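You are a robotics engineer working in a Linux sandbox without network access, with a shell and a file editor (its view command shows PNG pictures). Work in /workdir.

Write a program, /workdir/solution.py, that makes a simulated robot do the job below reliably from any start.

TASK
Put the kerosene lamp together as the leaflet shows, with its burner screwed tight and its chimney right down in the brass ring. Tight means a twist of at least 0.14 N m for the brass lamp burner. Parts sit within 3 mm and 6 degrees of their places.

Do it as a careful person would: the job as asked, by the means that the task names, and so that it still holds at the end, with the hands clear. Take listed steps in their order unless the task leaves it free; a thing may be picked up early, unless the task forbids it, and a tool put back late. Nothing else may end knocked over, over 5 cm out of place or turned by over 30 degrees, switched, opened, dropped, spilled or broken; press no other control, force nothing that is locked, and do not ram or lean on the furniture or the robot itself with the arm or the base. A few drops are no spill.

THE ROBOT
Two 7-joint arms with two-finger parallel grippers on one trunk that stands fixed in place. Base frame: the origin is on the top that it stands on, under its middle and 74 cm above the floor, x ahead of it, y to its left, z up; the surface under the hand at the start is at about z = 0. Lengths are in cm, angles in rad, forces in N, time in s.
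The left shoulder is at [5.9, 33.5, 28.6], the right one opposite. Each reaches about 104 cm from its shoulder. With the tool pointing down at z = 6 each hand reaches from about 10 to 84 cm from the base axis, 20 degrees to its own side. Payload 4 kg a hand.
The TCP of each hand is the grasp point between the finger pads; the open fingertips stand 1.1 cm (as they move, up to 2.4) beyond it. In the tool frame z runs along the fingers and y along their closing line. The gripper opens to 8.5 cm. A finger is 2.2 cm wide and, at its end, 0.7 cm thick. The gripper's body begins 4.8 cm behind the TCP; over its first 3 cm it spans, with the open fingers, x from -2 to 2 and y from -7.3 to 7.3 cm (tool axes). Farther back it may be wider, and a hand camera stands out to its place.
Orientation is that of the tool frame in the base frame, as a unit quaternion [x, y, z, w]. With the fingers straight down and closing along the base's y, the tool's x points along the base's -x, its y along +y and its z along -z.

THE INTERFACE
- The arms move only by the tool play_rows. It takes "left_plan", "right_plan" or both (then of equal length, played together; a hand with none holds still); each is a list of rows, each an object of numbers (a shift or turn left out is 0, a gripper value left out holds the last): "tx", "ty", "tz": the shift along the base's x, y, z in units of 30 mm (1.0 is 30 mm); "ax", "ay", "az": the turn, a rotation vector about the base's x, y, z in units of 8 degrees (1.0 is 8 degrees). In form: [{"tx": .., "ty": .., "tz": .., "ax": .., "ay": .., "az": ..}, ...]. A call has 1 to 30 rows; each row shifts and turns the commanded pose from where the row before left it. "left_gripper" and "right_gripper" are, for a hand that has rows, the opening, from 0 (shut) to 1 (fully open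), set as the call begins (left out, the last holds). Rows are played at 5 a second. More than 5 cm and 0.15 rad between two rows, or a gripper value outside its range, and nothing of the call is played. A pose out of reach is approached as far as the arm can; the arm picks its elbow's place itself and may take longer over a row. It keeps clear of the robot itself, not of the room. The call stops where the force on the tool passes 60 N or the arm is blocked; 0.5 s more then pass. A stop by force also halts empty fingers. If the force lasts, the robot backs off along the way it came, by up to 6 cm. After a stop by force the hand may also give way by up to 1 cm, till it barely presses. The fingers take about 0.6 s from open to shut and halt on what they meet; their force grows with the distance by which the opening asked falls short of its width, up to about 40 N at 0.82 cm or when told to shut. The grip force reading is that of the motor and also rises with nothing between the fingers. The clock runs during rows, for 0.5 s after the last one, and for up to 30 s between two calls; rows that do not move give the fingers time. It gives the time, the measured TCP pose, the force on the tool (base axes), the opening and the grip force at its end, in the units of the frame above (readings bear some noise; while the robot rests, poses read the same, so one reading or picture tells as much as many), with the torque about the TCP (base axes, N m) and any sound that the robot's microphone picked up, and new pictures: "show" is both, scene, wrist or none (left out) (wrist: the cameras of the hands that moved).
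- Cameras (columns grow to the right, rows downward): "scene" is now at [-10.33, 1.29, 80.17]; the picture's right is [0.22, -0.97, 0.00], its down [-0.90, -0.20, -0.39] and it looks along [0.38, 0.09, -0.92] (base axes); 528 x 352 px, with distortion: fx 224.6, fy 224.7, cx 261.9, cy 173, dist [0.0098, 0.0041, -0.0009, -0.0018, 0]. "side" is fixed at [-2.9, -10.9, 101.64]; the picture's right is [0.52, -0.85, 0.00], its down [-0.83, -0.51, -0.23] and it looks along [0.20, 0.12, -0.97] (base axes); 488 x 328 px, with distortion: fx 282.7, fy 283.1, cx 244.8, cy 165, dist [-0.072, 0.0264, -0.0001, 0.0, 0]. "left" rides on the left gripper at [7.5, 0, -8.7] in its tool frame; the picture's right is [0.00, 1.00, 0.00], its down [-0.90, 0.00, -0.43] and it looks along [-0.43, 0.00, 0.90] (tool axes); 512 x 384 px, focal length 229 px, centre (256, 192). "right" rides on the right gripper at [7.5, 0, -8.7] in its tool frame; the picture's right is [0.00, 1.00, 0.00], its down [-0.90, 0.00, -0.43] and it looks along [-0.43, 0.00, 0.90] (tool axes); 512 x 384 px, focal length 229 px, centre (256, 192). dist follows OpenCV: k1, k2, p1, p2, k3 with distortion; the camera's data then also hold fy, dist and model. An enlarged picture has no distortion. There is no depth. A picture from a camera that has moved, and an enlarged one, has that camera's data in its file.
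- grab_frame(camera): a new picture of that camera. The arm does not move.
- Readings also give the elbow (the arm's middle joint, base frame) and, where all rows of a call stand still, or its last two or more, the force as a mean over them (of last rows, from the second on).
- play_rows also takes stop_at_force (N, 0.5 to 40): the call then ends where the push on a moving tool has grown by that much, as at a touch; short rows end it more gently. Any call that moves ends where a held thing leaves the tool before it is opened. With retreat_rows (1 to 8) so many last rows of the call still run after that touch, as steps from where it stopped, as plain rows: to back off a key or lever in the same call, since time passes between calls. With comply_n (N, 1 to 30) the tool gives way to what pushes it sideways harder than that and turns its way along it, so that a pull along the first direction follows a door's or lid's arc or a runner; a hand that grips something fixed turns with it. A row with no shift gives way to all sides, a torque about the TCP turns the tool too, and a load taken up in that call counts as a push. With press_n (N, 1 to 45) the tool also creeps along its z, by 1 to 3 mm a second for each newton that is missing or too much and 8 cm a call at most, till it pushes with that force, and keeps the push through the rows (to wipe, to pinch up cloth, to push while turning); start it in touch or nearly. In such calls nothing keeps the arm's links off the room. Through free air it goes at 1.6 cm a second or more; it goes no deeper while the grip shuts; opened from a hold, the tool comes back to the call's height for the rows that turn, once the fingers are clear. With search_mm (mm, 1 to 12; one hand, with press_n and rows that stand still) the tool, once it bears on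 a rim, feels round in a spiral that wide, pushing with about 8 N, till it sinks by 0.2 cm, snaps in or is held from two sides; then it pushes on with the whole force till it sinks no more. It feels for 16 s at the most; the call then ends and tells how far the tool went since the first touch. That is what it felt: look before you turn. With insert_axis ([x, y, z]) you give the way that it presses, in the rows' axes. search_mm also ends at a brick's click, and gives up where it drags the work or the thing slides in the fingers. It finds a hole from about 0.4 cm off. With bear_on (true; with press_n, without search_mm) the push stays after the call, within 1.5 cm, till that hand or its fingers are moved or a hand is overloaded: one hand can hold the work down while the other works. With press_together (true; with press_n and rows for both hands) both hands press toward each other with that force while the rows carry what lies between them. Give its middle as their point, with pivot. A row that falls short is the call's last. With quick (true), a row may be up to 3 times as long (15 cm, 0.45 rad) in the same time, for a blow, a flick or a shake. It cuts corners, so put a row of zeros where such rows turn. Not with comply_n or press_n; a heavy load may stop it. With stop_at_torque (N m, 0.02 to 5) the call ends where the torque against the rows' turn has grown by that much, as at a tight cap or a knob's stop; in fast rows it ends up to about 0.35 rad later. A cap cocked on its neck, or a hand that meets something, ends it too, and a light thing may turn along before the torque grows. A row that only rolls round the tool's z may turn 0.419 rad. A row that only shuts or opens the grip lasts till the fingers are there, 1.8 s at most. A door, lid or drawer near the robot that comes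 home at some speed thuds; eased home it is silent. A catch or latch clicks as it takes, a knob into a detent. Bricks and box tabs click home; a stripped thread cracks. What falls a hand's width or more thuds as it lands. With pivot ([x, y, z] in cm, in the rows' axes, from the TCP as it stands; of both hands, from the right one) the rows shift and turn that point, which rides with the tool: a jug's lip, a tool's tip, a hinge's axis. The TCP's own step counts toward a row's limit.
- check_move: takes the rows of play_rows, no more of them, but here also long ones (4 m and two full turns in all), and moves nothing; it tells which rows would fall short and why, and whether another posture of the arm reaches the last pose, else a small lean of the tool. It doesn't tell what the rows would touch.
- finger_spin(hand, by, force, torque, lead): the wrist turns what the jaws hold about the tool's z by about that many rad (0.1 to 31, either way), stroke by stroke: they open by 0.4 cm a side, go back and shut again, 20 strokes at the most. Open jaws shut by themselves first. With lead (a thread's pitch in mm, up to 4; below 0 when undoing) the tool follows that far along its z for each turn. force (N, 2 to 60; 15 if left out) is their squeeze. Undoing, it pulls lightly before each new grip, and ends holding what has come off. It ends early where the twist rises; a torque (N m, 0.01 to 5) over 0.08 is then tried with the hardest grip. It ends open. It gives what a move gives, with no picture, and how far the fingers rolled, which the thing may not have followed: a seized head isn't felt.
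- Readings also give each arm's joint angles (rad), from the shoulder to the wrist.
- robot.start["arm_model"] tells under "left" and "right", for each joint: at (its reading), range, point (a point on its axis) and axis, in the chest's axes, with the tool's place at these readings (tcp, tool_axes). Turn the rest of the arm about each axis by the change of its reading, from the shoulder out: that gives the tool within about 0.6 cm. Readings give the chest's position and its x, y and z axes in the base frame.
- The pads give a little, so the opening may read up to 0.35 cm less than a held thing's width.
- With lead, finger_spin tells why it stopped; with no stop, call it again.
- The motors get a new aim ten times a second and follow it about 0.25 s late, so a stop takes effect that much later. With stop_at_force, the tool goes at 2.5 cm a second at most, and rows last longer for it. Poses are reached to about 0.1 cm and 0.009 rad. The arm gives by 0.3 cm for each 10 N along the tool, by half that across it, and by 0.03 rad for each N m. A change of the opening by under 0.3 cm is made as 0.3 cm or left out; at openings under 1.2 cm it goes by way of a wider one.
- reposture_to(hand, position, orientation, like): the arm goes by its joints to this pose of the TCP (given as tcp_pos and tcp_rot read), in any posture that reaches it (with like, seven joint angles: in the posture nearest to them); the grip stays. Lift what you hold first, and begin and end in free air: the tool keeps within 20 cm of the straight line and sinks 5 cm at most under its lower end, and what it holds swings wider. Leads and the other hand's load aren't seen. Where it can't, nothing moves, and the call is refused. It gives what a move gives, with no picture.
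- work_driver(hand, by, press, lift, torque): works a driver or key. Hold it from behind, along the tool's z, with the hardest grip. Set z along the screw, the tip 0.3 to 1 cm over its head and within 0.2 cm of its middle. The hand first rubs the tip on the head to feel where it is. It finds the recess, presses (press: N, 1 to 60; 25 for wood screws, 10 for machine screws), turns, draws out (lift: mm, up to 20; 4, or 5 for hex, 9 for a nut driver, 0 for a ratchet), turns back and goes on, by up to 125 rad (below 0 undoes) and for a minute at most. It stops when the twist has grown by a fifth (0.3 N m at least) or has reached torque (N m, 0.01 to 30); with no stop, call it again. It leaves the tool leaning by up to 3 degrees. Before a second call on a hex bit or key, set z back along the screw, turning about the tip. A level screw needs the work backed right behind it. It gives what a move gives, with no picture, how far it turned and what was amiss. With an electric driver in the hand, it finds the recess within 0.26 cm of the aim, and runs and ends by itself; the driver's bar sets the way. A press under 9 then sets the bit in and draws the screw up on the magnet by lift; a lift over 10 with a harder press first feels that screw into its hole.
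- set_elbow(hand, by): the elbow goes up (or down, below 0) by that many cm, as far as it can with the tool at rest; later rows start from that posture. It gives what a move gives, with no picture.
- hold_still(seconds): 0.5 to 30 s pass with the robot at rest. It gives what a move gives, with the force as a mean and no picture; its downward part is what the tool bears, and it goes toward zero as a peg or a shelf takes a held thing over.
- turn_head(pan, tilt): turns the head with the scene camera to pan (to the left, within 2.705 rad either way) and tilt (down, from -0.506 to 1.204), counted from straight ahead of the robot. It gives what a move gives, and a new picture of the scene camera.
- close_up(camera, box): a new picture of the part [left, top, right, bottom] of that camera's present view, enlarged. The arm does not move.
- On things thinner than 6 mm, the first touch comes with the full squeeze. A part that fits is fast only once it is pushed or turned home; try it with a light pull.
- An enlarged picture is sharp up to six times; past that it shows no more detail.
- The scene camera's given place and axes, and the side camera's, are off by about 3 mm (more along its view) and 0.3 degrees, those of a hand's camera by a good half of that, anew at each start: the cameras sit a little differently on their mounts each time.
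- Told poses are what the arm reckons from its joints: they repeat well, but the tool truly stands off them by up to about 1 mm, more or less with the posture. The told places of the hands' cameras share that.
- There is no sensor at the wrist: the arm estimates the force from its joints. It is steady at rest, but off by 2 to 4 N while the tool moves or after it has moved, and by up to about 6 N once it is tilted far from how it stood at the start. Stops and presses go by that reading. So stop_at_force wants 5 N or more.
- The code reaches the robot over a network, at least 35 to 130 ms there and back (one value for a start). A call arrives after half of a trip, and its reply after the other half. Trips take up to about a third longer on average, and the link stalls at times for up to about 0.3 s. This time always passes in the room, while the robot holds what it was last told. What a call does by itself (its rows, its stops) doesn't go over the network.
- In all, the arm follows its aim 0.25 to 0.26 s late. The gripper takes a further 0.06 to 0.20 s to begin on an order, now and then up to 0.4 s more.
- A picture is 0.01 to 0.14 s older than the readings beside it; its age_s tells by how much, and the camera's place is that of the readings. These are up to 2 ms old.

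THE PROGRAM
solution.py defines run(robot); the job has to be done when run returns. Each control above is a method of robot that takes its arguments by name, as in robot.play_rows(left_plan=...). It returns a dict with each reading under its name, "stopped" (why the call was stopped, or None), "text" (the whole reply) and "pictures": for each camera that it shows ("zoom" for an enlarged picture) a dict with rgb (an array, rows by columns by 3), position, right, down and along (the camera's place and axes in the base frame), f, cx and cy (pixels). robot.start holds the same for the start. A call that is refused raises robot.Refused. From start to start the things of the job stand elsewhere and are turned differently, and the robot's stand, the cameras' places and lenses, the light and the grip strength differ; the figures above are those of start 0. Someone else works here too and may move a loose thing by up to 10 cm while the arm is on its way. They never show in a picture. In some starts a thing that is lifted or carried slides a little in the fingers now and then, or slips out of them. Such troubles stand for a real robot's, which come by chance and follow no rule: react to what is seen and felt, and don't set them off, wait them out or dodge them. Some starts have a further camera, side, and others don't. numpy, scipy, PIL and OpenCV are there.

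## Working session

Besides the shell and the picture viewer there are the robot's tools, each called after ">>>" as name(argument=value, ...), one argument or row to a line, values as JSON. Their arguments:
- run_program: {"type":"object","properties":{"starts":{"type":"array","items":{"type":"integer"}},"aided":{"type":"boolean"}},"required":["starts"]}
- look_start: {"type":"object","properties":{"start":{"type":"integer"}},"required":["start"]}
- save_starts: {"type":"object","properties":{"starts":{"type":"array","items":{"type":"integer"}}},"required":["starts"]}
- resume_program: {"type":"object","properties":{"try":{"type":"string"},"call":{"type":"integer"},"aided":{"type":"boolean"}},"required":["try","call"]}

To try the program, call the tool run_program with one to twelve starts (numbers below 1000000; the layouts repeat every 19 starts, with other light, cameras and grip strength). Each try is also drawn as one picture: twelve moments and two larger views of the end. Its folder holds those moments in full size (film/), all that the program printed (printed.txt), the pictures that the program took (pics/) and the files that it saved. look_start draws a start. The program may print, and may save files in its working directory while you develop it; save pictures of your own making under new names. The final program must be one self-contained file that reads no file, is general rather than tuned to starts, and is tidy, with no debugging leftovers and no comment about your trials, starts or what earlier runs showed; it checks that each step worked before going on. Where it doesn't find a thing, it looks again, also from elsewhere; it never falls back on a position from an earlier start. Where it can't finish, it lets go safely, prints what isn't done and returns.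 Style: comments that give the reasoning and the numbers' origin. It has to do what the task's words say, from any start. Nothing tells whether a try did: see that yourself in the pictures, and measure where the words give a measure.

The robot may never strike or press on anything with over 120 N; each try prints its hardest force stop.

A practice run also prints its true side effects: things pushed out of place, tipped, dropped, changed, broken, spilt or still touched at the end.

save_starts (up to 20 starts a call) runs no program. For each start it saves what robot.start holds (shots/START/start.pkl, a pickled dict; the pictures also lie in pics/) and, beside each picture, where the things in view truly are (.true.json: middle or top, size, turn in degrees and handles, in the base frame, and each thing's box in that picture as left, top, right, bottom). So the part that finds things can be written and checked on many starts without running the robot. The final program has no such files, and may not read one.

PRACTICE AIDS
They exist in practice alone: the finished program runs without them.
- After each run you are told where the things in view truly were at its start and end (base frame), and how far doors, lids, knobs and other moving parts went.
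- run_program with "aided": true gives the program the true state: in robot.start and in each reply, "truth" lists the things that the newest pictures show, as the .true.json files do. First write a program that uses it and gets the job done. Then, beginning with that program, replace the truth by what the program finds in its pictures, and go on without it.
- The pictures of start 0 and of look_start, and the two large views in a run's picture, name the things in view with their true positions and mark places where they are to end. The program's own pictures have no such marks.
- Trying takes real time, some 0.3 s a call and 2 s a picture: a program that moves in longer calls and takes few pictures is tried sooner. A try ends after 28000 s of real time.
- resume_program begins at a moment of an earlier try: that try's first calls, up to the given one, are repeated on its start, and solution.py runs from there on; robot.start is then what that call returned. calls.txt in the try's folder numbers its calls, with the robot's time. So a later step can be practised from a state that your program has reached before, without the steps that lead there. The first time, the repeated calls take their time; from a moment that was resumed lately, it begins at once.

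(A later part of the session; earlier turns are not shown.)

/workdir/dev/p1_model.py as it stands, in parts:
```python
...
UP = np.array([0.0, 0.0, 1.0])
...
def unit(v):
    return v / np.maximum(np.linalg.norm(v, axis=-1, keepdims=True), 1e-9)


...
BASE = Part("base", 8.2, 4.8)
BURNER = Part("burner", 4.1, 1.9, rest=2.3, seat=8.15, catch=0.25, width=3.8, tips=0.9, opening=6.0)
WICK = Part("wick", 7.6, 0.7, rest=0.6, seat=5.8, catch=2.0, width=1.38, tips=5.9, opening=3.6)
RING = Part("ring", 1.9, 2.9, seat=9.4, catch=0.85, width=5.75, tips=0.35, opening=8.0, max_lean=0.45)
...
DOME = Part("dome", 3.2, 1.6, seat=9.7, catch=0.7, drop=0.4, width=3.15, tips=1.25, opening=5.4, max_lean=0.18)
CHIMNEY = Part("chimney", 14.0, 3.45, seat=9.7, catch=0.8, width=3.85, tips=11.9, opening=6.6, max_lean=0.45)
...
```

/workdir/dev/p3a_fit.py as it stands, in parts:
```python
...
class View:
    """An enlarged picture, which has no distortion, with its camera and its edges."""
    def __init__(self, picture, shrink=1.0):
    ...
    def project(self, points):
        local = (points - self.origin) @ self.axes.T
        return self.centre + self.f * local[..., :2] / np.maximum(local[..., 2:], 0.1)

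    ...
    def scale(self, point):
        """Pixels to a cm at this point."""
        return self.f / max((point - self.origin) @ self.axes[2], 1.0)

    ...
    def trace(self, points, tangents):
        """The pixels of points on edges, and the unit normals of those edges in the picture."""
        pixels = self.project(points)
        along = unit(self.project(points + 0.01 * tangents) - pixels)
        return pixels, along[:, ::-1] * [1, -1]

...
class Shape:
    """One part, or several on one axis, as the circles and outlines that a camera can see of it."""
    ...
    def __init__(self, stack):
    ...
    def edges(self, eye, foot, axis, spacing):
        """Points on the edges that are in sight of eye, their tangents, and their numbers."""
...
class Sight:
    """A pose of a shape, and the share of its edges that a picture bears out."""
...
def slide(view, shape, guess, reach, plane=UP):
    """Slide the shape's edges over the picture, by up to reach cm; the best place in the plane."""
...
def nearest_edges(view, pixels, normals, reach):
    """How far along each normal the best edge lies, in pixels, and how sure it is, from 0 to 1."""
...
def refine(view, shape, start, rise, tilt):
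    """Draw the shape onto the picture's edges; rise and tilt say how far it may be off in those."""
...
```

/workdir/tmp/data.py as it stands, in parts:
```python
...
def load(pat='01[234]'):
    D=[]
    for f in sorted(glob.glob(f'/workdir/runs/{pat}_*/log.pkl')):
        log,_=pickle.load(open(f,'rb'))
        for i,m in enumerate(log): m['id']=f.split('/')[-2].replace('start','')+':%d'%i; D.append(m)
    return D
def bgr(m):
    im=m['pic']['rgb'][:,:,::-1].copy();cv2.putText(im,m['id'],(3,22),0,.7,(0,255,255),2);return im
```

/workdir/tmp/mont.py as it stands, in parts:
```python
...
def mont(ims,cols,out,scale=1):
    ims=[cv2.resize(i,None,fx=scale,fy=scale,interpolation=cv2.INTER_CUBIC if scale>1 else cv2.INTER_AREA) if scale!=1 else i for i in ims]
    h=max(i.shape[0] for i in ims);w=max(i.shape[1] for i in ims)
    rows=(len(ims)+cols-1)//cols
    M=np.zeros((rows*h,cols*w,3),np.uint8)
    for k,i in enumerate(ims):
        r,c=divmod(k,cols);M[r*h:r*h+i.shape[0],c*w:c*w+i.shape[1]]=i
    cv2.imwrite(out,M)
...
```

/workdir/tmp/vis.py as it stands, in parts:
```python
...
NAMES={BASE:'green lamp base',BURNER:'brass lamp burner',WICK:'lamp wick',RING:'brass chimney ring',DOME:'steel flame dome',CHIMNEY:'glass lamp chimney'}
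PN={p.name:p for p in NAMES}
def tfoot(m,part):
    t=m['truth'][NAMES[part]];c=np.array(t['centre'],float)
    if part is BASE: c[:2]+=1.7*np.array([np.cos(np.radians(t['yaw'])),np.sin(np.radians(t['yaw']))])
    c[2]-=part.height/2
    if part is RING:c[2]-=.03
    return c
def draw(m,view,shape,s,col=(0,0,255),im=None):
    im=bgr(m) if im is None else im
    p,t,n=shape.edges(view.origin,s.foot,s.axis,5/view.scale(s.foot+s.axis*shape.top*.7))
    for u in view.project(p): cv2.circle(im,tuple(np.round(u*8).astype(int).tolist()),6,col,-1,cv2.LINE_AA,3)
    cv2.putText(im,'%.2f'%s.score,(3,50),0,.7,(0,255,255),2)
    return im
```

```bash
cd /workdir; cat dev/p3a_fit.py dev/profiles.py
```

```text
# ---------------------------------------------------------------- fitting shapes to pictures

class View:
    """An enlarged picture, which has no distortion, with its camera and its edges."""

    def __init__(self, picture, shrink=1.0):
        self.picture, self.origin = picture, np.array(picture["position"], float)
        self.axes = np.array([picture["right"], picture["down"], picture["along"]], float)
        rgb = picture["rgb"].astype(np.float32)
        self.rgb = cv2.resize(rgb, None, fx=shrink, fy=shrink, interpolation=cv2.INTER_AREA) if shrink < 1 else rgb
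        self.f = picture["f"] * shrink
        self.centre = np.array([picture["cx"], picture["cy"]]) * shrink - 0.5
        self.size = np.array(self.rgb.shape[1::-1])
        # Square roots even out the grain, and give an edge in the shade nearly its full worth.
        smooth = cv2.GaussianBlur(np.sqrt(self.rgb + 4), (0, 0), 1.2 if shrink == 1 else 0.7)
        dx, dy = (cv2.Sobel(smooth, -1, *order, scale=1 / 8) for order in ((1, 0), (0, 1)))
        self.tensor = np.dstack([(dx * dx).sum(2), (dx * dy).sum(2), (dy * dy).sum(2)])
        self.maps = None

    def project(self, points):
        local = (points - self.origin) @ self.axes.T
        return self.centre + self.f * local[..., :2] / np.maximum(local[..., 2:], 0.1)

    def rays(self, pixels):
        flat = (pixels - self.centre) / self.f
        return np.concatenate([flat, np.ones_like(flat[..., :1])], -1) @ self.axes

    def on_plane(self, pixels, point, normal=UP):
        rays = self.rays(pixels)
        return self.origin + rays * ((point - self.origin) @ normal / (rays @ normal))[..., None]

    def scale(self, point):
        """Pixels to a cm at this point."""
        return self.f / max((point - self.origin) @ self.axes[2], 1.0)

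    def shows(self, pixels, margin=2):
        return ((pixels >= margin) & (pixels < self.size - 1 - margin)).all(-1)

    def trace(self, points, tangents):
        """The pixels of points on edges, and the unit normals of those edges in the picture."""
        pixels = self.project(points)
        along = unit(self.project(points + 0.01 * tangents) - pixels)
        return pixels, along[:, ::-1] * [1, -1]

    def contrast(self, pixels, normals):
        """The colour gradient along each normal, at a row of pixels for each."""
        xx, xy, yy = np.moveaxis(cv2.remap(self.tensor, pixels.astype(np.float32), None, cv2.INTER_LINEAR), -1, 0)
        x, y = normals[:, :1], normals[:, 1:]
        return np.sqrt(np.maximum(xx * x * x + 2 * xy * x * y + yy * y * y, 0)), np.sqrt(xx + yy) + 1e-6

    def edge_maps(self):
        """For each of 8 directions, how surely an edge runs through each pixel, from 0 to 1."""
        if self.maps is None:
            xx, xy, yy = np.moveaxis(self.tensor, -1, 0)
            whole = np.sqrt(xx + yy) + 1e-6
            # An edge counts as it stands out from the grain and from the clutter round it.
            worth = np.minimum(whole / (cv2.GaussianBlur(whole, (0, 0), 2.5) + 2 * np.median(whole) + 0.02), 1)
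            self.maps = [worth * ((xx * np.cos(a) ** 2 + xy * np.sin(2 * a) + yy * np.sin(a) ** 2) / whole ** 2) ** 3
                         for a in np.arange(8, dtype=np.float32) * np.pi / 8]
        return self.maps


class Shape:
    """One part, or several on one axis, as the circles and outlines that a camera can see of it."""
    CELL = 0.02

    def __init__(self, stack):
        self.top = max(z + part.height for part, z in stack)
        self.circles = np.concatenate([np.add(part.circles, [0, z]) for part, z in stack])
        self.sides = np.concatenate([np.add(list(zip(part.outline, part.outline[1:])), [0, z])[part.plain_from:]
                                     for part, z in stack])
        solid = np.zeros((int(self.top / self.CELL) + 12, 260), np.uint8)
        for part, z in stack:
            if part is not CHIMNEY:  # which is clear glass
                cv2.fillPoly(solid, [np.round(np.add(part.outline, [0, z + 0.1]) / self.CELL).astype(np.int32)], 1)
        self.solid = cv2.erode(solid, np.ones((5, 5)))  # so that an edge doesn't hide itself

    def edges(self, eye, foot, axis, spacing):
        """Points on the edges that are in sight of eye, their tangents, and their numbers."""
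        height = (eye - foot) @ axis
        out = eye - foot - height * axis + 1e-4 * np.cross(axis, [0.6, 0.8, 0.1])
        frame, away = np.array([unit(out), np.cross(axis, unit(out)), axis]), np.linalg.norm(out)
        rows = []  # radius, angle, height, and the tangent outward, round and up
        for number, (r, z) in enumerate(self.circles):
            angle = np.arange(0.5, count := int(2 * np.pi * r / spacing) + 4) * 2 * np.pi / count
            rows.append(np.outer(np.ones(count), [r, 0, z, 0, 1, 0, number]) + np.outer(angle, [0, 1, 0, 0, 0, 0, 0]))
        for number, (low, high) in enumerate(self.sides, len(self.circles)):
            (dr, dz), length = high - low, np.linalg.norm(high - low)
            if dz > 0.25:  # an outer wall has an outline where the line of sight grazes it
                cosine = (low[0] + dr / dz * (height - low[1])) / away
                if abs(cosine) < 0.98:
                    count = int(length * np.sin(np.arctan2(away, abs(height - low[1]))) / spacing) + 1
                    rows += [[[low[0] + s * dr, side * np.arccos(cosine), low[1] + s * dz, dr, 0, dz, number]
                              for s in np.arange(0.5, count) / count for side in (-1, 1)]]
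        r, angle, z, dr, around, dz, numbers = np.concatenate(rows).T
        cos, sin = np.cos(angle), np.sin(angle)
        points, tangents = np.c_[r * cos, r * sin, z], np.c_[dr * cos - around * sin, dr * sin + around * cos, dz]
        path = points[:, None] + unit([away, 0, height] - points)[:, None] * np.geomspace(0.05, 9, 36)[:, None]
        column = np.minimum(np.hypot(path[..., 0], path[..., 1]) / self.CELL, 259).astype(int)
        row = np.clip((path[..., 2] + 0.1) / self.CELL, 0, len(self.solid) - 1).astype(int)
        seen = ~self.solid[row, column].any(1)
        return foot + points[seen] @ frame, unit(tangents[seen]) @ frame, numbers[seen].astype(int)


@dataclass
class Sight:
    """A pose of a shape, and the share of its edges that a picture bears out."""
    foot: np.ndarray
    axis: np.ndarray
    score: float = 0.0


def slide(view, shape, guess, reach, plane=UP):
    """Slide the shape's edges over the picture, by up to reach cm; the best place in the plane."""
    scale = view.scale(guess.foot + guess.axis * shape.top * 0.7)
    points, tangents, _ = shape.edges(view.origin, guess.foot, guess.axis, 4 / scale)
    pixels, normals = view.trace(points, tangents)
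    span, maps = int(reach * scale) + 1, view.edge_maps()
    votes = np.zeros((2 * span + 1, 2 * span + 1), np.float32)
    directions = np.round(np.arctan2(normals[:, 1], normals[:, 0]) * 8 / np.pi).astype(int) % 8
    for (u, v), direction in zip(np.round(pixels).astype(int) - span, directions):
        window = maps[direction][max(v, 0):max(v + 2 * span + 1, 0), max(u, 0):max(u + 2 * span + 1, 0)]
        votes[max(-v, 0):, max(-u, 0):][:window.shape[0], :window.shape[1]] += window
    _, best, _, shift = cv2.minMaxLoc(votes)
    middle = points.mean(0)
    moved = view.on_plane(view.project(middle) + shift - span, middle, plane) - middle
    return Sight(guess.foot + moved, guess.axis, best / len(points))


def nearest_edges(view, pixels, normals, reach):
    """How far along each normal the best edge lies, in pixels, and how sure it is, from 0 to 1."""
    steps = np.arange(-np.ceil(reach) - 1, np.ceil(reach) + 2)
    across, whole = view.contrast(pixels[:, None] + steps[:, None] * normals[:, None], normals)
    before, at, after = across[:, :-2], across[:, 1:-1], across[:, 2:]
    sure = at ** 2 / (at ** 2 + 0.12 ** 2) * (at / whole[:, 1:-1]) ** 6 * ((at >= before) & (at > after))
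    pick = np.arange(len(pixels)), (sure * np.exp(-(steps[1:-1] / reach) ** 2)).argmax(1)
    between = 0.5 * (before - after)[pick] / np.minimum((before - 2 * at + after)[pick], -1e-6)
    return steps[1:-1][pick[1]] + np.clip(between, -0.5, 0.5), sure[pick] * view.shows(pixels)


def refine(view, shape, start, rise, tilt):
    """Draw the shape onto the picture's edges; rise and tilt say how far it may be off in those."""
    foot, axis = start.foot, start.axis
    scale = view.scale(foot + axis * shape.top * 0.7)
    slack, off = np.array([9, 9, rise, tilt, tilt, tilt]), np.zeros(6)
    for reach in (0.14, 0.11, 0.08, 0.06, 0.05, 0.04, 0.04, 0.04):
        reach = max(reach * scale, 2.0)
        points, tangents, _ = shape.edges(view.origin, foot, axis, 5 / scale)
        pixels, normals = view.trace(points, tangents)
        miss, sure = nearest_edges(view, pixels, normals, reach)
        middle = points.mean(0)
        # How each edge moves along its normal with a shift, and with a turn about the middle.
        sway = np.stack([((view.project(points + 0.01 * e) - pixels) * normals).sum(1) * 100 for e in np.eye(3)], 1)
        sway = np.c_[sway, np.cross(points - middle, sway)]
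        step = np.zeros(6)
        for _ in range(4):
            # Neighbouring points err together, so all of them count as about 30 of 0.01 cm each.
            weight = sure / (1 + ((miss - sway @ step) / (0.4 * reach)) ** 2) ** 2
            weight *= 30 / len(points) / (0.01 * scale + 0.3) ** 2
            step = np.linalg.solve((sway.T * weight) @ sway + np.diag(slack ** -2.0),
                                   (sway.T * weight) @ miss - off / slack ** 2)
        turning = Rotation.from_rotvec(step[3:]).as_matrix()
        foot, axis, off = middle + turning @ (foot - middle) + step[:3], turning @ axis, off + step
    return Sight(foot, axis, np.mean(sure / (1 + ((miss - sway @ step) / (0.6 * reach)) ** 4)))
def setp(p,outline,circles,plain_from=0): p.outline,p.circles,p.plain_from=outline,circles,plain_from
setp(BASE,[(0,0),(4.6,0),(4.6,.5),(2.5,1.5),(4.3,3),(4.7,4.5),(4.2,5.9),(3,6.7),(1.65,7.0),(1.65,8.05),(1.5,8.2),(1.27,8.2),(1.12,8.05),(1.12,7),(0,7)],[(1.65,8.05),(1.5,8.2),(1.27,8.2),(1.12,8.05)],8)
setp(BURNER,[(.45,0),(1.08,0),(1.08,.7),(1.9,.7),(1.9,1.8),(1.8,1.9),(1.19,1.9),(1.19,2.62),(1.02,2.8),(.75,2.8),(.75,4.1),(.6,4.1),(.45,3.9)],[(1.9,.75),(1.85,1.9),(1.19,1.9),(1.19,2.62),(1.02,2.8),(.75,2.8),(.75,4.1),(.6,4.1),(.45,3.9)])
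setp(WICK,[(0,0),(.35,0),(.35,5.8),(.69,5.8),(.69,7.05),(.38,7.05),(.38,7.6),(0,7.6)],[(.33,0.03),(.69,5.8),(.69,7.05),(.38,7.05),(.36,7.56)])
setp(RING,[(1.25,0),(2.85,0),(2.85,1.9),(2.7,1.9),(2.55,1.5),(2.55,.3),(1.25,.3)],[(2.85,0),(2.85,1.9),(2.7,1.9),(1.25,.3),(1.25,0)])
setp(DOME,[(1.25,0),(1.58,0),(1.58,1.5),(1.42,2.4),(1.05,3.2),(.8,3.2),(1.2,2.3),(1.25,1.5)],[(1.58,0),(1.58,1.5),(1.05,3.2),(.8,3.2),(1.25,0)])
setp(CHIMNEY,[(2.5,0),(2.5,1.7),(2.9,3),(3.35,4.7),(3.45,6),(3.2,7.7),(2.5,10),(1.95,12),(1.95,14),(1.7,14)],[(2.0,14),(1.7,14),(3.2,7.7)])
```

```bash
cd /workdir; cat dev/fake_eyes.py dev/hooks.py tmp/data.py tmp/vis.py tmp/mont.py
```

```text
import pickle,time
CAMERA_MOUNT=np.array([7.5,0,-8.7])
NAMES={BASE:'green lamp base',BURNER:'brass lamp burner',WICK:'lamp wick',RING:'brass chimney ring',DOME:'steel flame dome',CHIMNEY:'glass lamp chimney'}
np.set_printoptions(precision=2,suppress=True,linewidth=200)
class Eyes:
    def __init__(s,body,world):
        s.b,s.w=body,world; s.T={}; s.log=[]; s.seen(body.robot.start); s.first=dict(s.T)
        oc=body.call
        def call(c,**a):
            t=time.time(); r=oc(c,**a); r['wall']=(t,time.time()); s.seen(r); s.calls.append((c,{k:(len(v) if 'plan' in k else v) for k,v in a.items()},{k:v for k,v in r.items() if k not in('pictures',)})); return r
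        s.calls=[]; body.call=call; s.head=body.robot.start['pictures']['scene']
    def seen(s,r):
        for t in r.get('truth',[]): s.T[t['name']]=t
    def tfoot(s,part):
        t=s.T[NAMES[part]];c=np.array(t['centre'],float)
        if part is BASE: c[:2]+=1.7*np.array([np.cos(np.radians(t['yaw'])),np.sin(np.radians(t['yaw']))])
        c[2]-=part.height/2
        return c
    def shot(s,cam,box,**meta):
        r=s.b.call('close_up',camera=cam,box=[int(round(x)) for x in box])
        m=dict(meta,cam=cam,pic=r['pictures']['zoom'],truth=dict(s.T),now={k:v for k,v in s.b.now.items() if k not in('pictures','truth','arm_model','text')},fitted=[p.name for p in s.w.fitted])
        s.log.append(m); s.save()
    def save(s): pickle.dump((s.log,s.calls),open('log.pkl','wb'))
    def zoom(s,hand,P,half,**meta):
        tcp,ax=s.b.pose(hand); v=(P-tcp)@ax-CAMERA_MOUNT
        z=v@[-.43,0,.903];u=256+229*v[1]/z;w=192+229*(v@[-.903,0,-.43])/z
        hh=np.clip(229*half/z,32,192);hw=hh*4/3
        u=np.clip(u,hw,512-hw);w=np.clip(w,hh,384-hh)
        s.shot(hand,[u-hw,w-hh,u+hw,w+hh],**meta)
    def room(s):
        s.head=s.b.call('turn_head',pan=0.0,tilt=1.2)['pictures']['scene']
        s.shot('scene',[0,0,528,352],kind='room')
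        im=s.log[-1]['pic'];rgb=im['rgb'].astype(float)
        m=((rgb[...,2]>1.35*rgb[...,0])&(rgb[...,2]>rgb[...,1]*1.1)&(rgb[...,2]>70)).astype('u1')
        m=cv2.morphologyEx(m,cv2.MORPH_OPEN,np.ones((5,5)));n,l,st,_=cv2.connectedComponentsWithStats(m)
        v,u=np.nonzero(l==1+st[1:,4].argmax())
        d=np.outer((u-im['cx'])/im['f'],im['right'])+np.outer((v-im['cy'])/im['f'],im['down'])+im['along']
        P=im['position']-d*(im['position'][2]/d[:,2:]);s.w.table=cv2.convexHull(P[:,:2].astype('f4'))
        t=s.T['leaflet'];s.w.leaflet=(t['centre'][0],t['centre'][1],np.radians(t['yaw']+90))
    def survey(s,load=None):
        if not s.w.foot:
            s.shot('scene',[0,0,528,352],kind='wide')
            for l in (44,176,308):
                for t in (70,160): s.shot('scene',[l,t,l+176,t+117],kind='tile')
            for h in HANDS:
                s.shot(h,[0,0,512,384],kind='wide')
                for l in (0,256): s.shot(h,[l,20,l+256,212],kind='tile')
        else:
            s.shot('scene',[0,0,528,352],kind='wide'); print('  resurvey',s.brief()); [s.shot(h,[0,0,512,384],kind='wide') for h in HANDS]
        for p in (BASE,)+ORDER: s.w.foot[p]=s.tfoot(p)
        for p in (BURNER,WICK):
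            if p not in s.w.fitted and not load: s.w.holder[p]=s.w.foot[p].copy()
    def brief(s,parts=None): return [(p.name,s.T[NAMES[p]]['centre'],s.T[NAMES[p]]['tilt']) for p in parts or NAMES if NAMES[p] in s.T]
    def standing(s,hand,part):
        g=s.w.foot[part];s.zoom(hand,g+UP*part.height*.6,part.radius+part.height*.2+1.3,kind='standing',part=part.name,guess=g.copy())
        f=s.tfoot(part)
        if np.linalg.norm(f-g)>1.2 or s.T[NAMES[part]]['tilt']>10:
            s.shot(hand,[0,0,512,384],kind='lost',part=part.name); raise Trouble(f'MOVED {g} {f} tcp {s.b.pose(hand)[0]} {s.brief([part])}')
        s.w.foot[part]=f; return f
    def lamp(s,hand):
        g=s.w.foot[BASE];top=max([8.2]+[p.seat+1.5 for p in s.w.fitted])
        s.zoom(hand,g+UP*top,4.0 if RING in s.w.fitted else 3.0,kind='lamp',guess=g.copy())
        f=s.tfoot(BASE)
        if np.linalg.norm(f-g)>0.6: print('  LAMP MOVED',g,f)
        s.w.foot[BASE]=f
    def held(s,hand,part,g):
        s.zoom(hand,g+UP*part.height*.6,part.radius+part.height*.25+.6,kind='held',part=part.name,guess=g.copy())
        f=s.tfoot(part); t=s.T[NAMES[part]]['tilt']
        if np.linalg.norm(f-g)>0.2 or t>1: print('  SLID',part.name,f-g,t)
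        return f,UP
    def seated(s,hand,part):
        g=s.w.foot[part];s.zoom(hand,g+UP*part.height*.6,part.radius+part.height*.2+1.3,kind='seated',part=part.name,guess=g.copy())
        print('  seated',part.name,hand,s.tfoot(part)-s.tfoot(BASE)-UP*part.seat,s.T[NAMES[part]]['tilt'],'lean %.2f'%np.arccos(-s.b.pose(hand)[1][2,2]))

def note(self,hand,tag,turned):
    n=self.body.now;T=self.eyes.T;b,u=T[NAMES[BASE]],T[NAMES[BURNER]]
    print('   ',str(tag)[-14:],'%.1f'%turned,'z',n[hand+'_tcp_pos'][2],'gap',n[hand+'_finger_gap'],'Fz',n[hand+'_force'][2],'Tz',n[hand+'_torque'][2],'base',b['yaw'],'rel',(u['yaw']-b['yaw'])%360,u['centre'])
Job.note=note
_run=Body.run
def run_logged(self,hand,legs,opening=None):
    try: _run(self,hand,legs,opening)
    except Trouble:
        n=self.now;print('   RUNFAIL',[l for l in n['text'].split('\n') if 'row' in l],n[hand+'_tcp_pos'],'goal',legs[-1](np.array([1.]))[0],self.joints(hand),self.joints(other(hand)),'apart',self.between_arms(hand,self.joints(hand),self.joints(other(hand))),'clear',self.world.clearance(hand,self.joints(hand),5.));raise
Body.run=run_logged
_do=Job.do
def do(self):
    try:_do(self)
    finally:self.eyes.save()
Job.do=do
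import pickle,glob,numpy as np,cv2,sys,re
sys.path.insert(0,'/workdir/tmp');from mont import mont
def load(pat='01[234]'):
    D=[]
    for f in sorted(glob.glob(f'/workdir/runs/{pat}_*/log.pkl')):
        log,_=pickle.load(open(f,'rb'))
        for i,m in enumerate(log): m['id']=f.split('/')[-2].replace('start','')+':%d'%i; D.append(m)
    return D
def bgr(m):
    im=m['pic']['rgb'][:,:,::-1].copy();cv2.putText(im,m['id'],(3,22),0,.7,(0,255,255),2);return im
import sys;sys.path.insert(0,'/workdir/tmp')
from data import *
import os
for f in os.environ.get('SRC','p1_model p3a_fit profiles').split(): exec(open(f'/workdir/dev/{f}.py').read())
np.set_printoptions(precision=3,suppress=True,linewidth=200)
NAMES={BASE:'green lamp base',BURNER:'brass lamp burner',WICK:'lamp wick',RING:'brass chimney ring',DOME:'steel flame dome',CHIMNEY:'glass lamp chimney'}
PN={p.name:p for p in NAMES}
def tfoot(m,part):
    t=m['truth'][NAMES[part]];c=np.array(t['centre'],float)
    if part is BASE: c[:2]+=1.7*np.array([np.cos(np.radians(t['yaw'])),np.sin(np.radians(t['yaw']))])
    c[2]-=part.height/2
    if part is RING:c[2]-=.03
    return c
def draw(m,view,shape,s,col=(0,0,255),im=None):
    im=bgr(m) if im is None else im
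    p,t,n=shape.edges(view.origin,s.foot,s.axis,5/view.scale(s.foot+s.axis*shape.top*.7))
    for u in view.project(p): cv2.circle(im,tuple(np.round(u*8).astype(int).tolist()),6,col,-1,cv2.LINE_AA,3)
    cv2.putText(im,'%.2f'%s.score,(3,50),0,.7,(0,255,255),2)
    return im
import sys,cv2,numpy as np
def mont(ims,cols,out,scale=1):
    ims=[cv2.resize(i,None,fx=scale,fy=scale,interpolation=cv2.INTER_CUBIC if scale>1 else cv2.INTER_AREA) if scale!=1 else i for i in ims]
    h=max(i.shape[0] for i in ims);w=max(i.shape[1] for i in ims)
    rows=(len(ims)+cols-1)//cols
    M=np.zeros((rows*h,cols*w,3),np.uint8)
    for k,i in enumerate(ims):
        r,c=divmod(k,cols);M[r*h:r*h+i.shape[0],c*w:c*w+i.shape[1]]=i
    cv2.imwrite(out,M)
if __name__=='__main__':
    out=sys.argv[1];cols=int(sys.argv[2]);scale=float(sys.argv[3])
    ims=[]
    for f in sys.argv[4:]:
        i=cv2.imread(f); cv2.putText(i,f[-28:],(3,12),0,0.4,(0,255,255),1); ims.append(i)
    mont(ims,cols,out,scale)
```

```bash
cd /workdir; cat > tmp/v1.py <<'E'
from vis import *
D=load()
import collections
print(collections.Counter((m['kind'],m.get('part')) for m in D))
sel=[m for m in D if m['id'].startswith('014_0:')]
print([(m['id'],m['kind'],m.get('part')) for m in sel])
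mont([bgr(m) for m in sel if m['kind'] in('standing','held','lamp','seated')],6,'/workdir/tmp/a.png',0.6)
E
cd tmp; python v1.py
```

```text
Counter({('tile', None): 170, ('lamp', None): 116, ('wide', None): 77, ('standing', 'ring'): 40, ('standing', 'dome'): 38, ('standing', 'burner'): 34, ('standing', 'wick'): 34, ('standing', 'chimney'): 30, ('held', 'ring'): 18, ('room', None): 17, ('held', 'burner'): 17, ('seated', 'burner'): 17, ('held', 'wick'): 17, ('seated', 'wick'): 17, ('seated', 'ring'): 17, ('held', 'dome'): 15, ('seated', 'dome'): 15, ('held', 'chimney'): 15, ('seated', 'chimney'): 15, ('lost', 'dome'): 6, ('lost', 'ring'): 2})
[('014_0:0', 'room', None), ('014_0:1', 'wide', None), ('014_0:2', 'tile', None), ('014_0:3', 'tile', None), ('014_0:4', 'tile', None), ('014_0:5', 'tile', None), ('014_0:6', 'tile', None), ('014_0:7', 'tile', None), ('014_0:8', 'wide', None), ('014_0:9', 'tile', None), ('014_0:10', 'tile', None), ('014_0:11', 'wide', None), ('014_0:12', 'tile', None), ('014_0:13', 'tile', None), ('014_0:14', 'standing', 'burner'), ('014_0:15', 'standing', 'burner'), ('014_0:16', 'lamp', None), ('014_0:17', 'held', 'burner'), ('014_0:18', 'seated', 'burner'), ('014_0:19', 'lamp', None), ('014_0:20', 'lamp', None), ('014_0:21', 'standing', 'wick'), ('014_0:22', 'standing', 'wick'), ('014_0:23', 'lamp', None), ('014_0:24', 'held', 'wick'), ('014_0:25', 'seated', 'wick'), ('014_0:26', 'standing', 'ring'), ('014_0:27', 'standing', 'ring'), ('014_0:28', 'lamp', None), ('014_0:29', 'held', 'ring'), ('014_0:30', 'seated', 'ring'), ('014_0:31', 'standing', 'dome'), ('014_0:32', 'standing', 'dome'), ('014_0:33', 'lamp', None), ('014_0:34', 'held', 'dome'), ('014_0:35', 'seated', 'dome'), ('014_0:36', 'standing', 'chimney'), ('014_0:37', 'standing', 'chimney'),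 ('014_0:38', 'lamp', None), ('014_0:39', 'held', 'chimney'), ('014_0:40', 'seated', 'chimney')]
```

View /workdir/tmp/a.png

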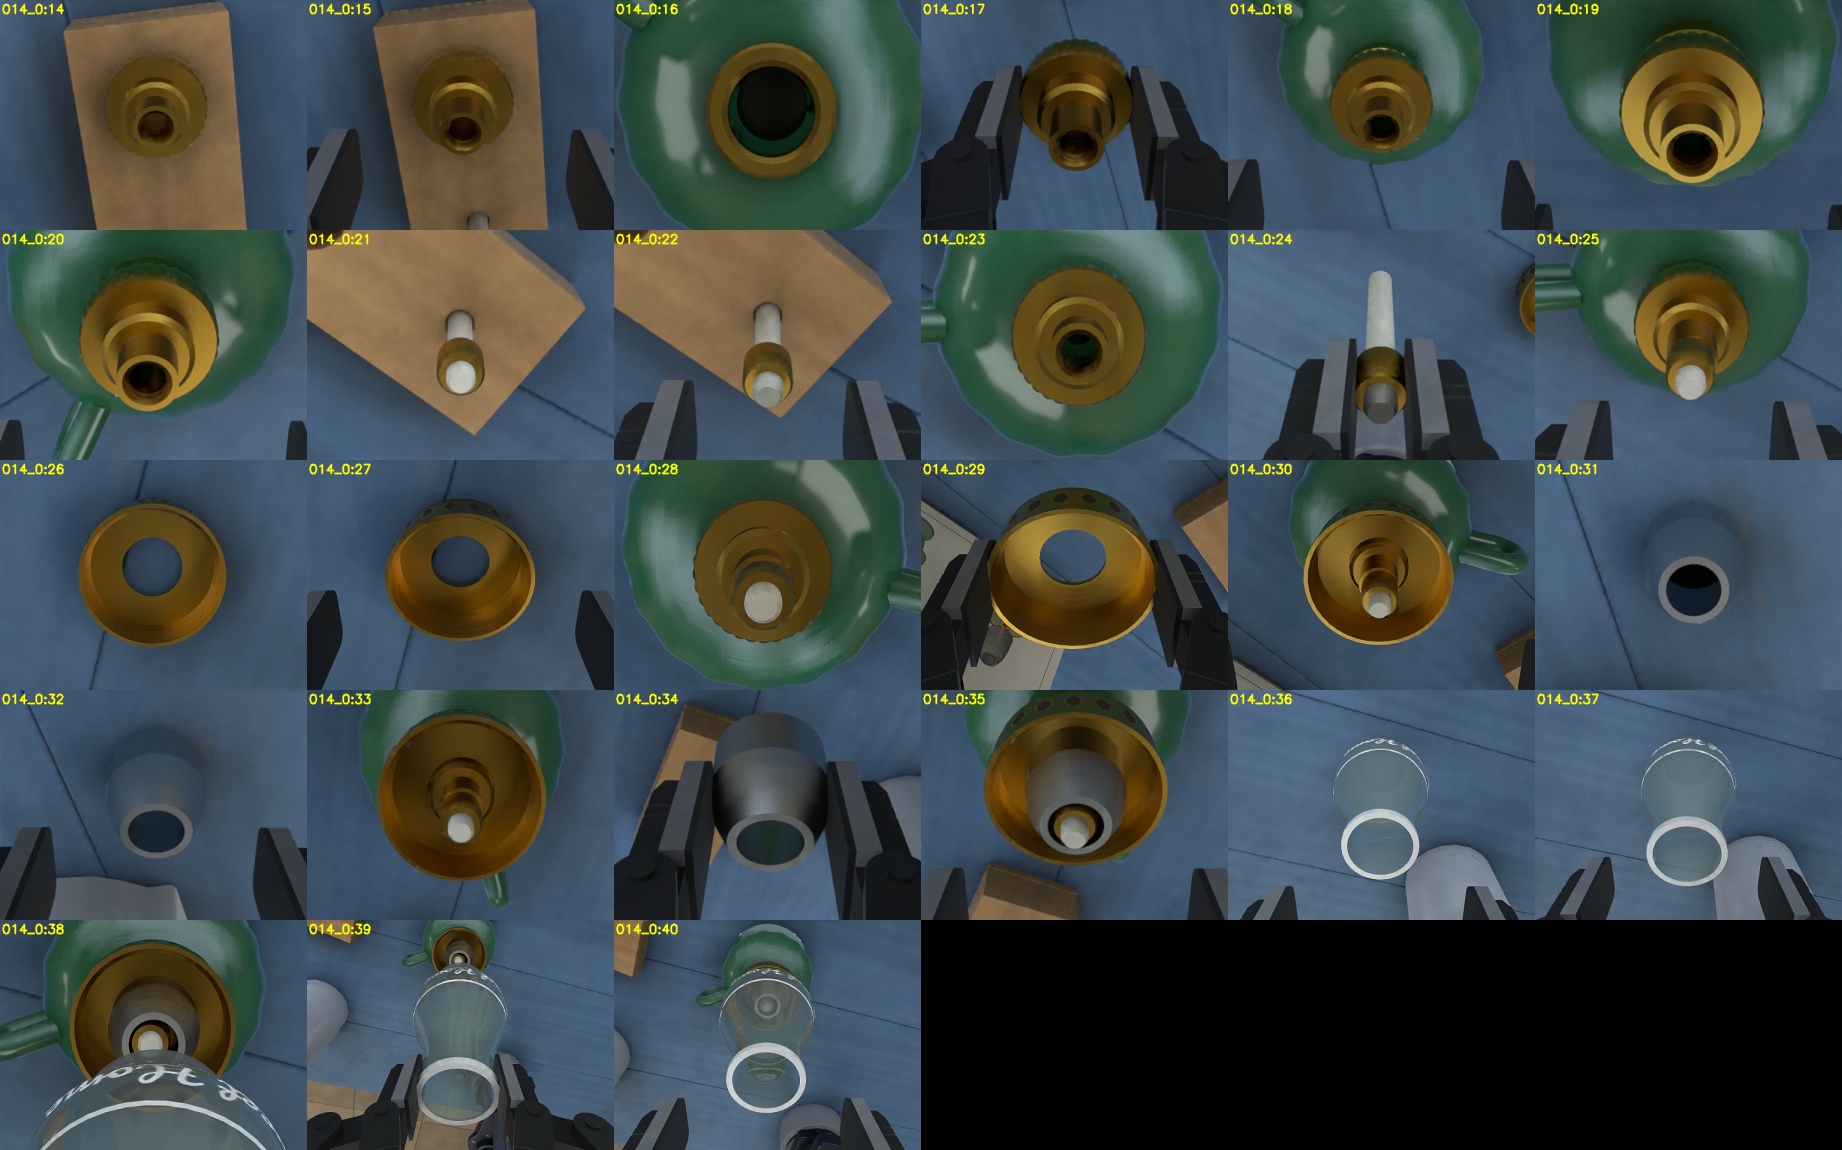

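```bash
cd /workdir/tmp; cat > v1.py <<'E'
from vis import *
D=load()
sel=[m for m in D if m['kind'] in('standing','held') and m.get('part')=='chimney']
print([m['id'] for m in sel])
mont([bgr(m) for m in sel[1::4]][:12],4,'/workdir/tmp/a.png',0.95)
E
python v1.py
```

```text
['012_13:36', '012_13:37', '012_13:39', '013_10:45', '013_10:46', '013_10:48', '013_17:36', '013_17:37', '013_17:39', '013_3:36', '013_3:37', '013_3:39', '014_0:36', '014_0:37', '014_0:39', '014_1:36', '014_1:37', '014_1:39', '014_12:36', '014_12:37', '014_12:39', '014_14:36', '014_14:37', '014_14:39', '014_16:36', '014_16:37', '014_16:39', '014_18:36', '014_18:37', '014_18:39', '014_4:36', '014_4:37', '014_4:39', '014_6:36', '014_6:37', '014_6:39', '014_7:36', '014_7:37', '014_7:39', '014_8:36', '014_8:37', '014_8:39', '014_9:36', '014_9:37', '014_9:39']
```

View /workdir/tmp/a.png

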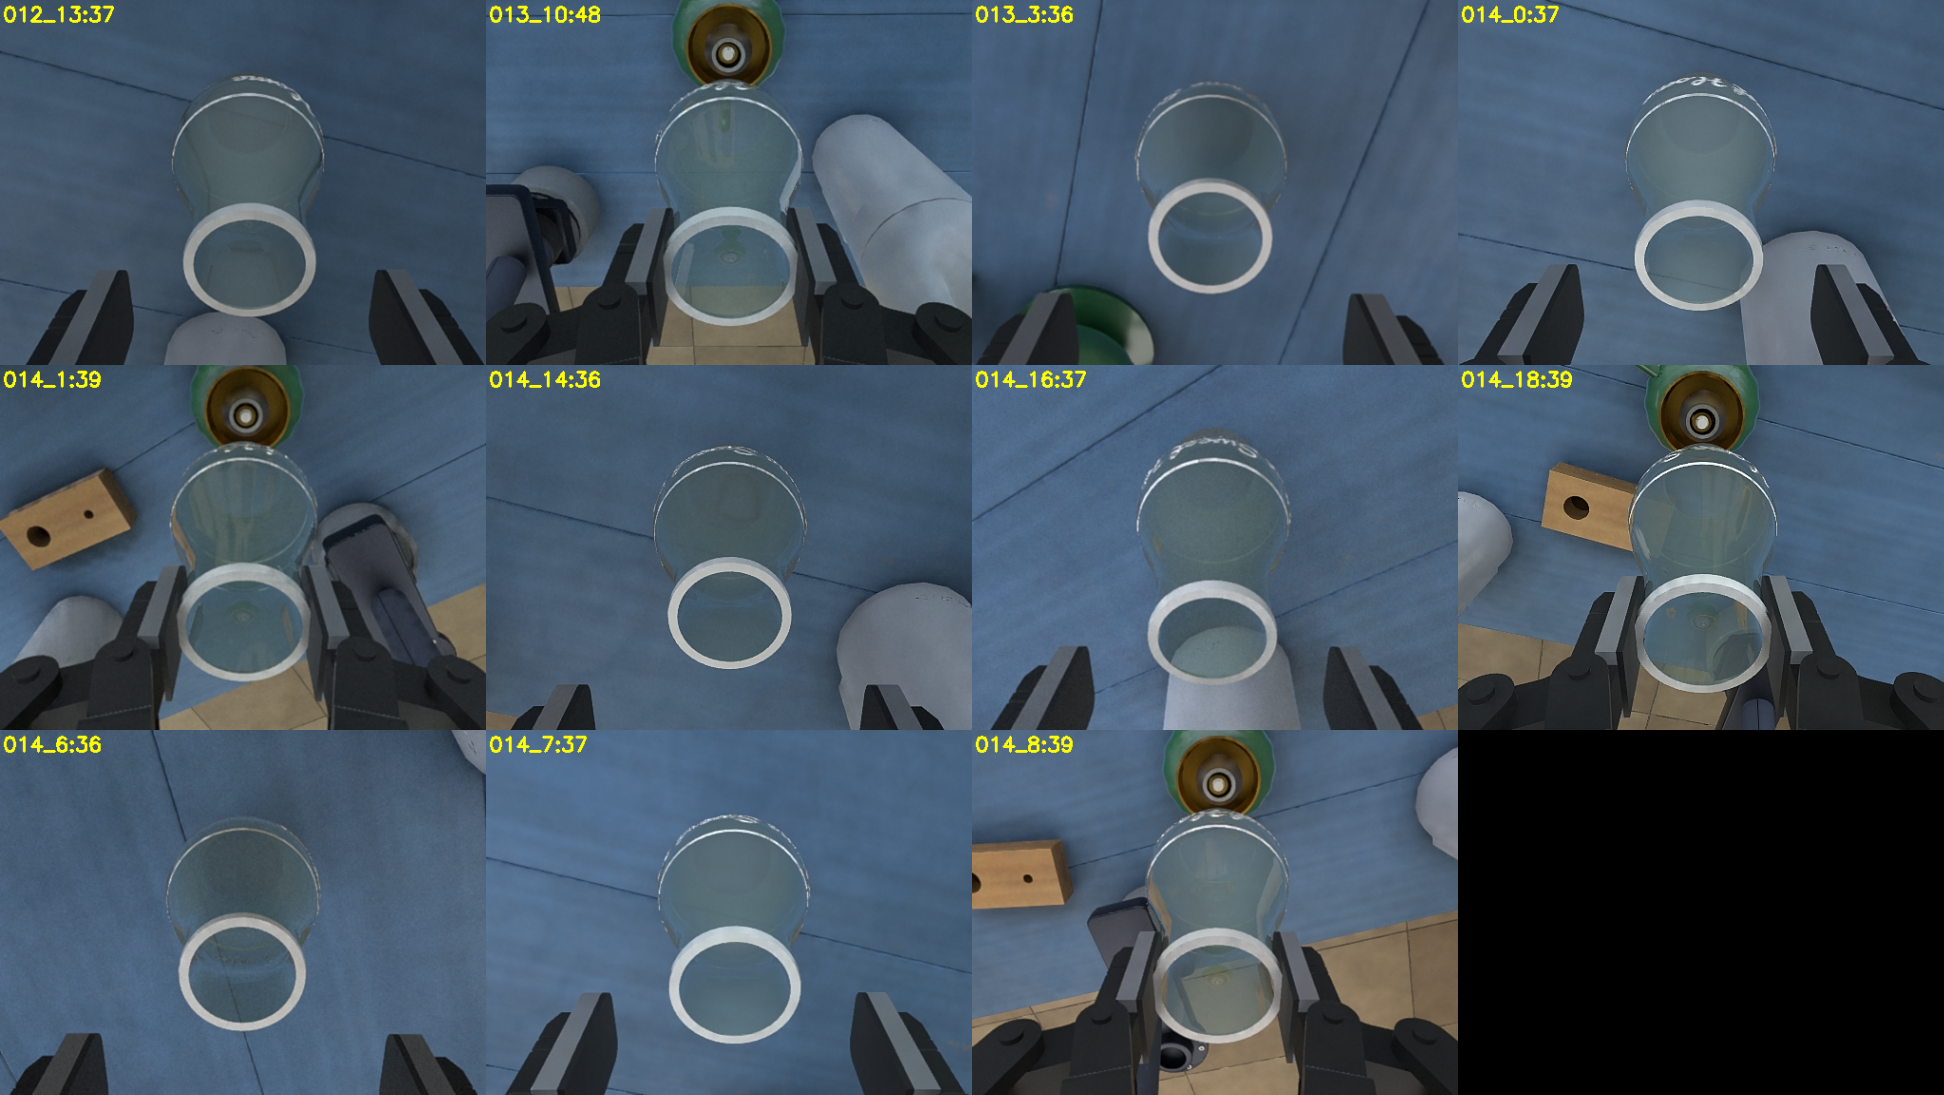

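```bash
cd /workdir; python - <<'E'
s=open('dev/p3a_fit.py').read()
old=s[s.index("    def __init__(self, stack):"):s.index("    def edges(self, eye")]
new='''    def __init__(self, *stack):
        """stack: pairs of a part and the height of its foot."""
        profiles = [np.add(part.profile, [0, z, 0]) for part, z in stack]
        corners = np.concatenate(profiles)
        self.circles = corners[corners[:, 2] > 0, :2]
        self.sides = np.concatenate([np.stack([p[:-1, :2], p[1:, :2]], 1) for p in profiles])
        self.top = corners[:, 1].max()
        self.middle = self.circles[:, 1].mean()
        solid = np.zeros((int(self.top / self.CELL) + 12, 260), np.uint8)
        for profile in profiles:
            cv2.fillPoly(solid, [np.round((profile[:, :2] + [0, 0.1]) / self.CELL).astype(np.int32)], 1)
        self.solid = cv2.erode(solid, np.ones((5, 5)))  # so that an edge doesn't hide itself

'''
s=s.replace(old,new)
s=s.replace("guess.foot + guess.axis * shape.top * 0.7","guess.foot + guess.axis * shape.middle").replace("foot + axis * shape.top * 0.7","foot + axis * shape.middle")
open('dev/p3a_fit.py','w').write(s)
v=open('tmp/vis.py').read().replace("shape.top*.7","shape.middle");open('tmp/vis.py','w').write(v)
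E
cat > dev/profiles.py <<'E'
BASE.profile=[(1.65,7.0,0),(1.65,8.05,1),(1.5,8.2,1),(1.27,8.2,1),(1.12,8.05,1),(1.12,7,0)]
BURNER.profile=[(.45,0,0),(1.08,0,0),(1.08,.7,0),(1.9,.7,1),(1.88,1.9,1),(1.19,1.9,1),(1.19,2.62,1),(1.02,2.8,1),(.75,2.8,1),(.75,4.1,1),(.6,4.1,1),(.45,3.9,1)]
WICK.profile=[(0,0,0),(.39,0.05,1),(.39,5.8,0),(.68,5.8,1),(.68,7.05,1),(.39,7.05,1),(.39,7.45,0),(.33,7.6,1),(0,7.6,0)]
RING.profile=[(1.25,0,1),(2.75,0,1),(2.9,1.9,1),(2.72,1.9,1),(2.55,1.5,0),(2.55,.3,0),(1.25,.3,1)]
DOME.profile=[(1.25,0,0),(1.58,0,1),(1.58,1.5,1),(1.42,2.4,0),(1.05,3.2,1),(.8,3.2,1),(1.2,2.3,0),(1.25,1.5,0)]
CHIMNEY.profile=[(2.5,0,0),(2.5,1.7,0),(2.9,3,0),(3.35,4.7,0),(3.45,6,0),(3.25,7.6,1),(3.2,7.8,1),(2.5,10,0),(1.95,12,0),(1.95,13.6,0),(2.02,13.6,1),(2.02,14,1),(1.7,14,1),(1.7,13.6,0),(1.5,0,0)]
E
cat > tmp/calib.py <<'E'
from vis import *
D=load()
def calib(part,ms,iters=5,zoff=0):
    views=[View(m['pic']) for m in ms]
    prof0=np.array(part.profile,float)
    for it in range(iters):
        prof=np.array(part.profile,float); n=len(prof)
        sh=Shape((part,0)); cidx=np.nonzero(prof[:,2]>0)[0]
        H=np.zeros((2*n,2*n));g=np.zeros(2*n);stat=[];per={}
        for m,v in zip(ms,views):
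            f0=tfoot(m,part); held=m['kind']=='held'
            s=slide(v,sh,Sight(f0,UP),0.5); s=refine(v,sh,s,0.2,0.03 if held else 0.005)
            stat.append([*(s.foot-f0),s.score]); m['s']=s
            sc=v.scale(s.foot+s.axis*sh.middle)
            p,t,num=sh.edges(v.origin,s.foot,s.axis,5/sc); px,nm=v.trace(p,t)
            reach=max((0.1 if it<2 else 0.06)*sc,2.5)
            miss,sure=nearest_edges(v,px,nm,reach)
            sw=np.stack([((v.project(p+.01*e)-px)*nm).sum(1)*100 for e in np.eye(3)],1)
            z=(p-s.foot)@s.axis; rad=unit(p-s.foot-z[:,None]*s.axis)
            J=np.zeros((len(p),2*n)); dr=(sw*rad).sum(1); dz=sw@s.axis
            for i in range(len(p)):
                if num[i]<len(cidx): k=cidx[num[i]];J[i,2*k]=dr[i];J[i,2*k+1]=dz[i]
                else:
                    k=num[i]-len(cidx);a=(z[i]-prof[k,1])/(prof[k+1,1]-prof[k,1])
                    J[i,2*k]=dr[i]*(1-a);J[i,2*k+2]=dr[i]*a
                per.setdefault(num[i],[]).append(sure[i]/(1+(miss[i]/2)**4))
            P=np.c_[sw,np.cross(p-s.foot,sw)]
            w=sure/(1+(miss/(.5*reach))**2)**2*30/len(p)/(.01*sc+.3)**2
            sl=np.array([.2,.2,.2]+[.03 if held else .005]*3)
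            off=np.r_[s.foot-f0,np.cross(UP,s.axis)]
            A=(P.T*w)@P+np.diag(sl**-2);b=(P.T*w)@miss-off/sl**2;B=(J.T*w)@P
            H+=(J.T*w)@J-B@np.linalg.solve(A,B.T);g+=(J.T*w)@miss-B@np.linalg.solve(A,b)
        sig=np.full((n,2),.08); sig[(prof0[:,1]==part.height)|(prof0[:,1]==0),1]=.003; sig=sig.ravel()
        d=np.linalg.solve(H+np.diag(sig**-2),g-(prof-prof0)[:,:2].ravel()/sig**2)
        prof[:,:2]+=d.reshape(n,2); part.profile=[tuple(x) for x in prof]
        stat=np.array(stat)
    print(part.name,'mean',stat.mean(0),'sd',stat.std(0))
    print('  ',[(round(r,2),round(z,2),int(e)) for r,z,e in np.array(part.profile).tolist()])
    print('  circ',[(int(cidx[k]),round(float(np.mean(v)),2),len(v)//len(ms)) for k,v in sorted(per.items()) if k<len(cidx)],'sides',[(int(k-len(cidx)),round(float(np.mean(v)),2),len(v)//len(ms)) for k,v in sorted(per.items()) if k>=len(cidx)])
    return [draw(m,v,Shape((part,0)),m['s']) for m,v in zip(ms,views)]
out=[]
for name in sys.argv[1:]:
    part=PN[name]
    ms=[m for m in D if m['kind'] in('standing','held') and m.get('part')==name and m['truth'][NAMES[part]]['tilt']<3] if part is not BASE else [m for m in D if m['kind']=='lamp' and not m['fitted']]
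    ims=calib(part,ms); out+=[ims[i] for i in (0,1,2,len(ims)-1)]
mont(out,4,'/workdir/tmp/a.png',0.95)
E
cd tmp; time python calib.py base burner wick; cp a.png b.png; python calib.py ring dome chimney
```

```text
base mean [ 0.005 -0.002  0.014  0.86 ] sd [0.139 0.084 0.207 0.035]
   [(1.68, 7.0, 0), (1.7, 8.07, 1), (1.6, 8.2, 1), (1.3, 8.2, 1), (1.15, 8.04, 1), (1.12, 7.0, 0)]
  circ [(1, 0.94, 139), (2, 0.73, 131), (3, 0.84, 106), (4, 0.97, 95)] sides [(0, 0.91, 6)]
burner mean [ 0.006 -0.014 -0.017  0.676] sd [0.122 0.097 0.189 0.077]
   [(0.45, 0.0, 0), (1.08, 0.0, 0), (1.08, 0.7, 0), (1.86, 0.78, 1), (1.8, 1.9, 1), (1.2, 1.9, 1), (1.2, 2.64, 1), (1.05, 2.8, 1), (0.75, 2.8, 1), (0.75, 4.1, 1), (0.59, 4.1, 1), (0.44, 3.9, 1)]
  circ [(3, 0.53, 60), (4, 0.78, 103), (5, 0.68, 40), (6, 0.81, 62), (7, 0.83, 51), (8, 0.7, 28), (9, 0.78, 51), (10, 0.84, 40), (11, 0.49, 29)] sides [(1, 0.08, 0), (3, 0.63, 12), (5, 0.81, 8), (8, 0.77, 15)]
wick mean [ 0.027 -0.014  0.001  0.643] sd [0.126 0.097 0.133 0.035]
   [(0.0, 0.0, 0), (0.41, 0.19, 1), (0.4, 5.8, 0), (0.68, 5.78, 1), (0.66, 6.94, 1), (0.41, 7.0, 1), (0.4, 7.45, 0), (0.31, 7.6, 1), (0.0, 7.6, 0)]
  circ [(1, 0.35, 20), (3, 0.89, 28), (4, 0.49, 46), (5, 0.91, 20), (7, 0.71, 26)] sides [(1, 0.72, 42), (3, 0.73, 14), (5, 0.95, 6)]
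ring mean [ 0.046  0.031 -0.004  0.758] sd [0.165 0.108 0.157 0.147]
   [(1.28, 0.0, 1), (2.75, 0.0, 1), (2.88, 1.9, 1), (2.73, 1.9, 1), (2.55, 1.5, 0), (2.55, 0.3, 0), (1.24, 0.28, 1)]
  circ [(0, 0.56, 43), (1, 0.76, 54), (2, 0.86, 158), (3, 0.81, 149), (6, 0.89, 70)] sides [(1, 0.69, 16)]
dome mean [0.037 0.02  0.035 0.747] sd [0.107 0.133 0.18  0.099]
   [(1.25, 0.0, 0), (1.61, -0.0, 1), (1.6, 1.48, 1), (1.45, 2.4, 0), (1.05, 3.2, 1), (0.82, 3.2, 1), (1.2, 2.3, 0), (1.25, 1.5, 0)]
  circ [(1, 0.57, 58), (2, 0.58, 70), (4, 0.96, 79), (5, 0.99, 62)] sides [(1, 0.54, 15), (2, 0.77, 10), (3, 0.77, 8)]
chimney mean [ 0.066 -0.038  0.051  0.677] sd [0.137 0.153 0.173 0.07 ]
   [(2.5, 0.0, 0), (2.5, 1.7, 0), (2.93, 3.0, 0), (3.4, 4.7, 0), (3.46, 6.0, 0), (3.23, 7.31, 1), (3.22, 7.35, 1), (2.35, 10.0, 0), (1.9, 12.0, 0), (1.93, 13.6, 0), (1.99, 13.57, 1), (2.0, 14.0, 1), (1.68, 14.0, 1), (1.7, 13.6, 0), (1.5, 0.0, 0)]
  circ [(5, 0.77, 77), (6, 0.71, 79), (10, 0.88, 34), (11, 0.79, 77), (12, 0.92, 65)] sides [(2, 0.62, 1), (3, 0.51, 6), (4, 0.64, 6), (6, 0.44, 12), (7, 0.22, 6), (8, 0.51, 6), (10, 0.9, 4)]
real	0m14.525s
user	0m13.998s
sys	0m0.679s
```

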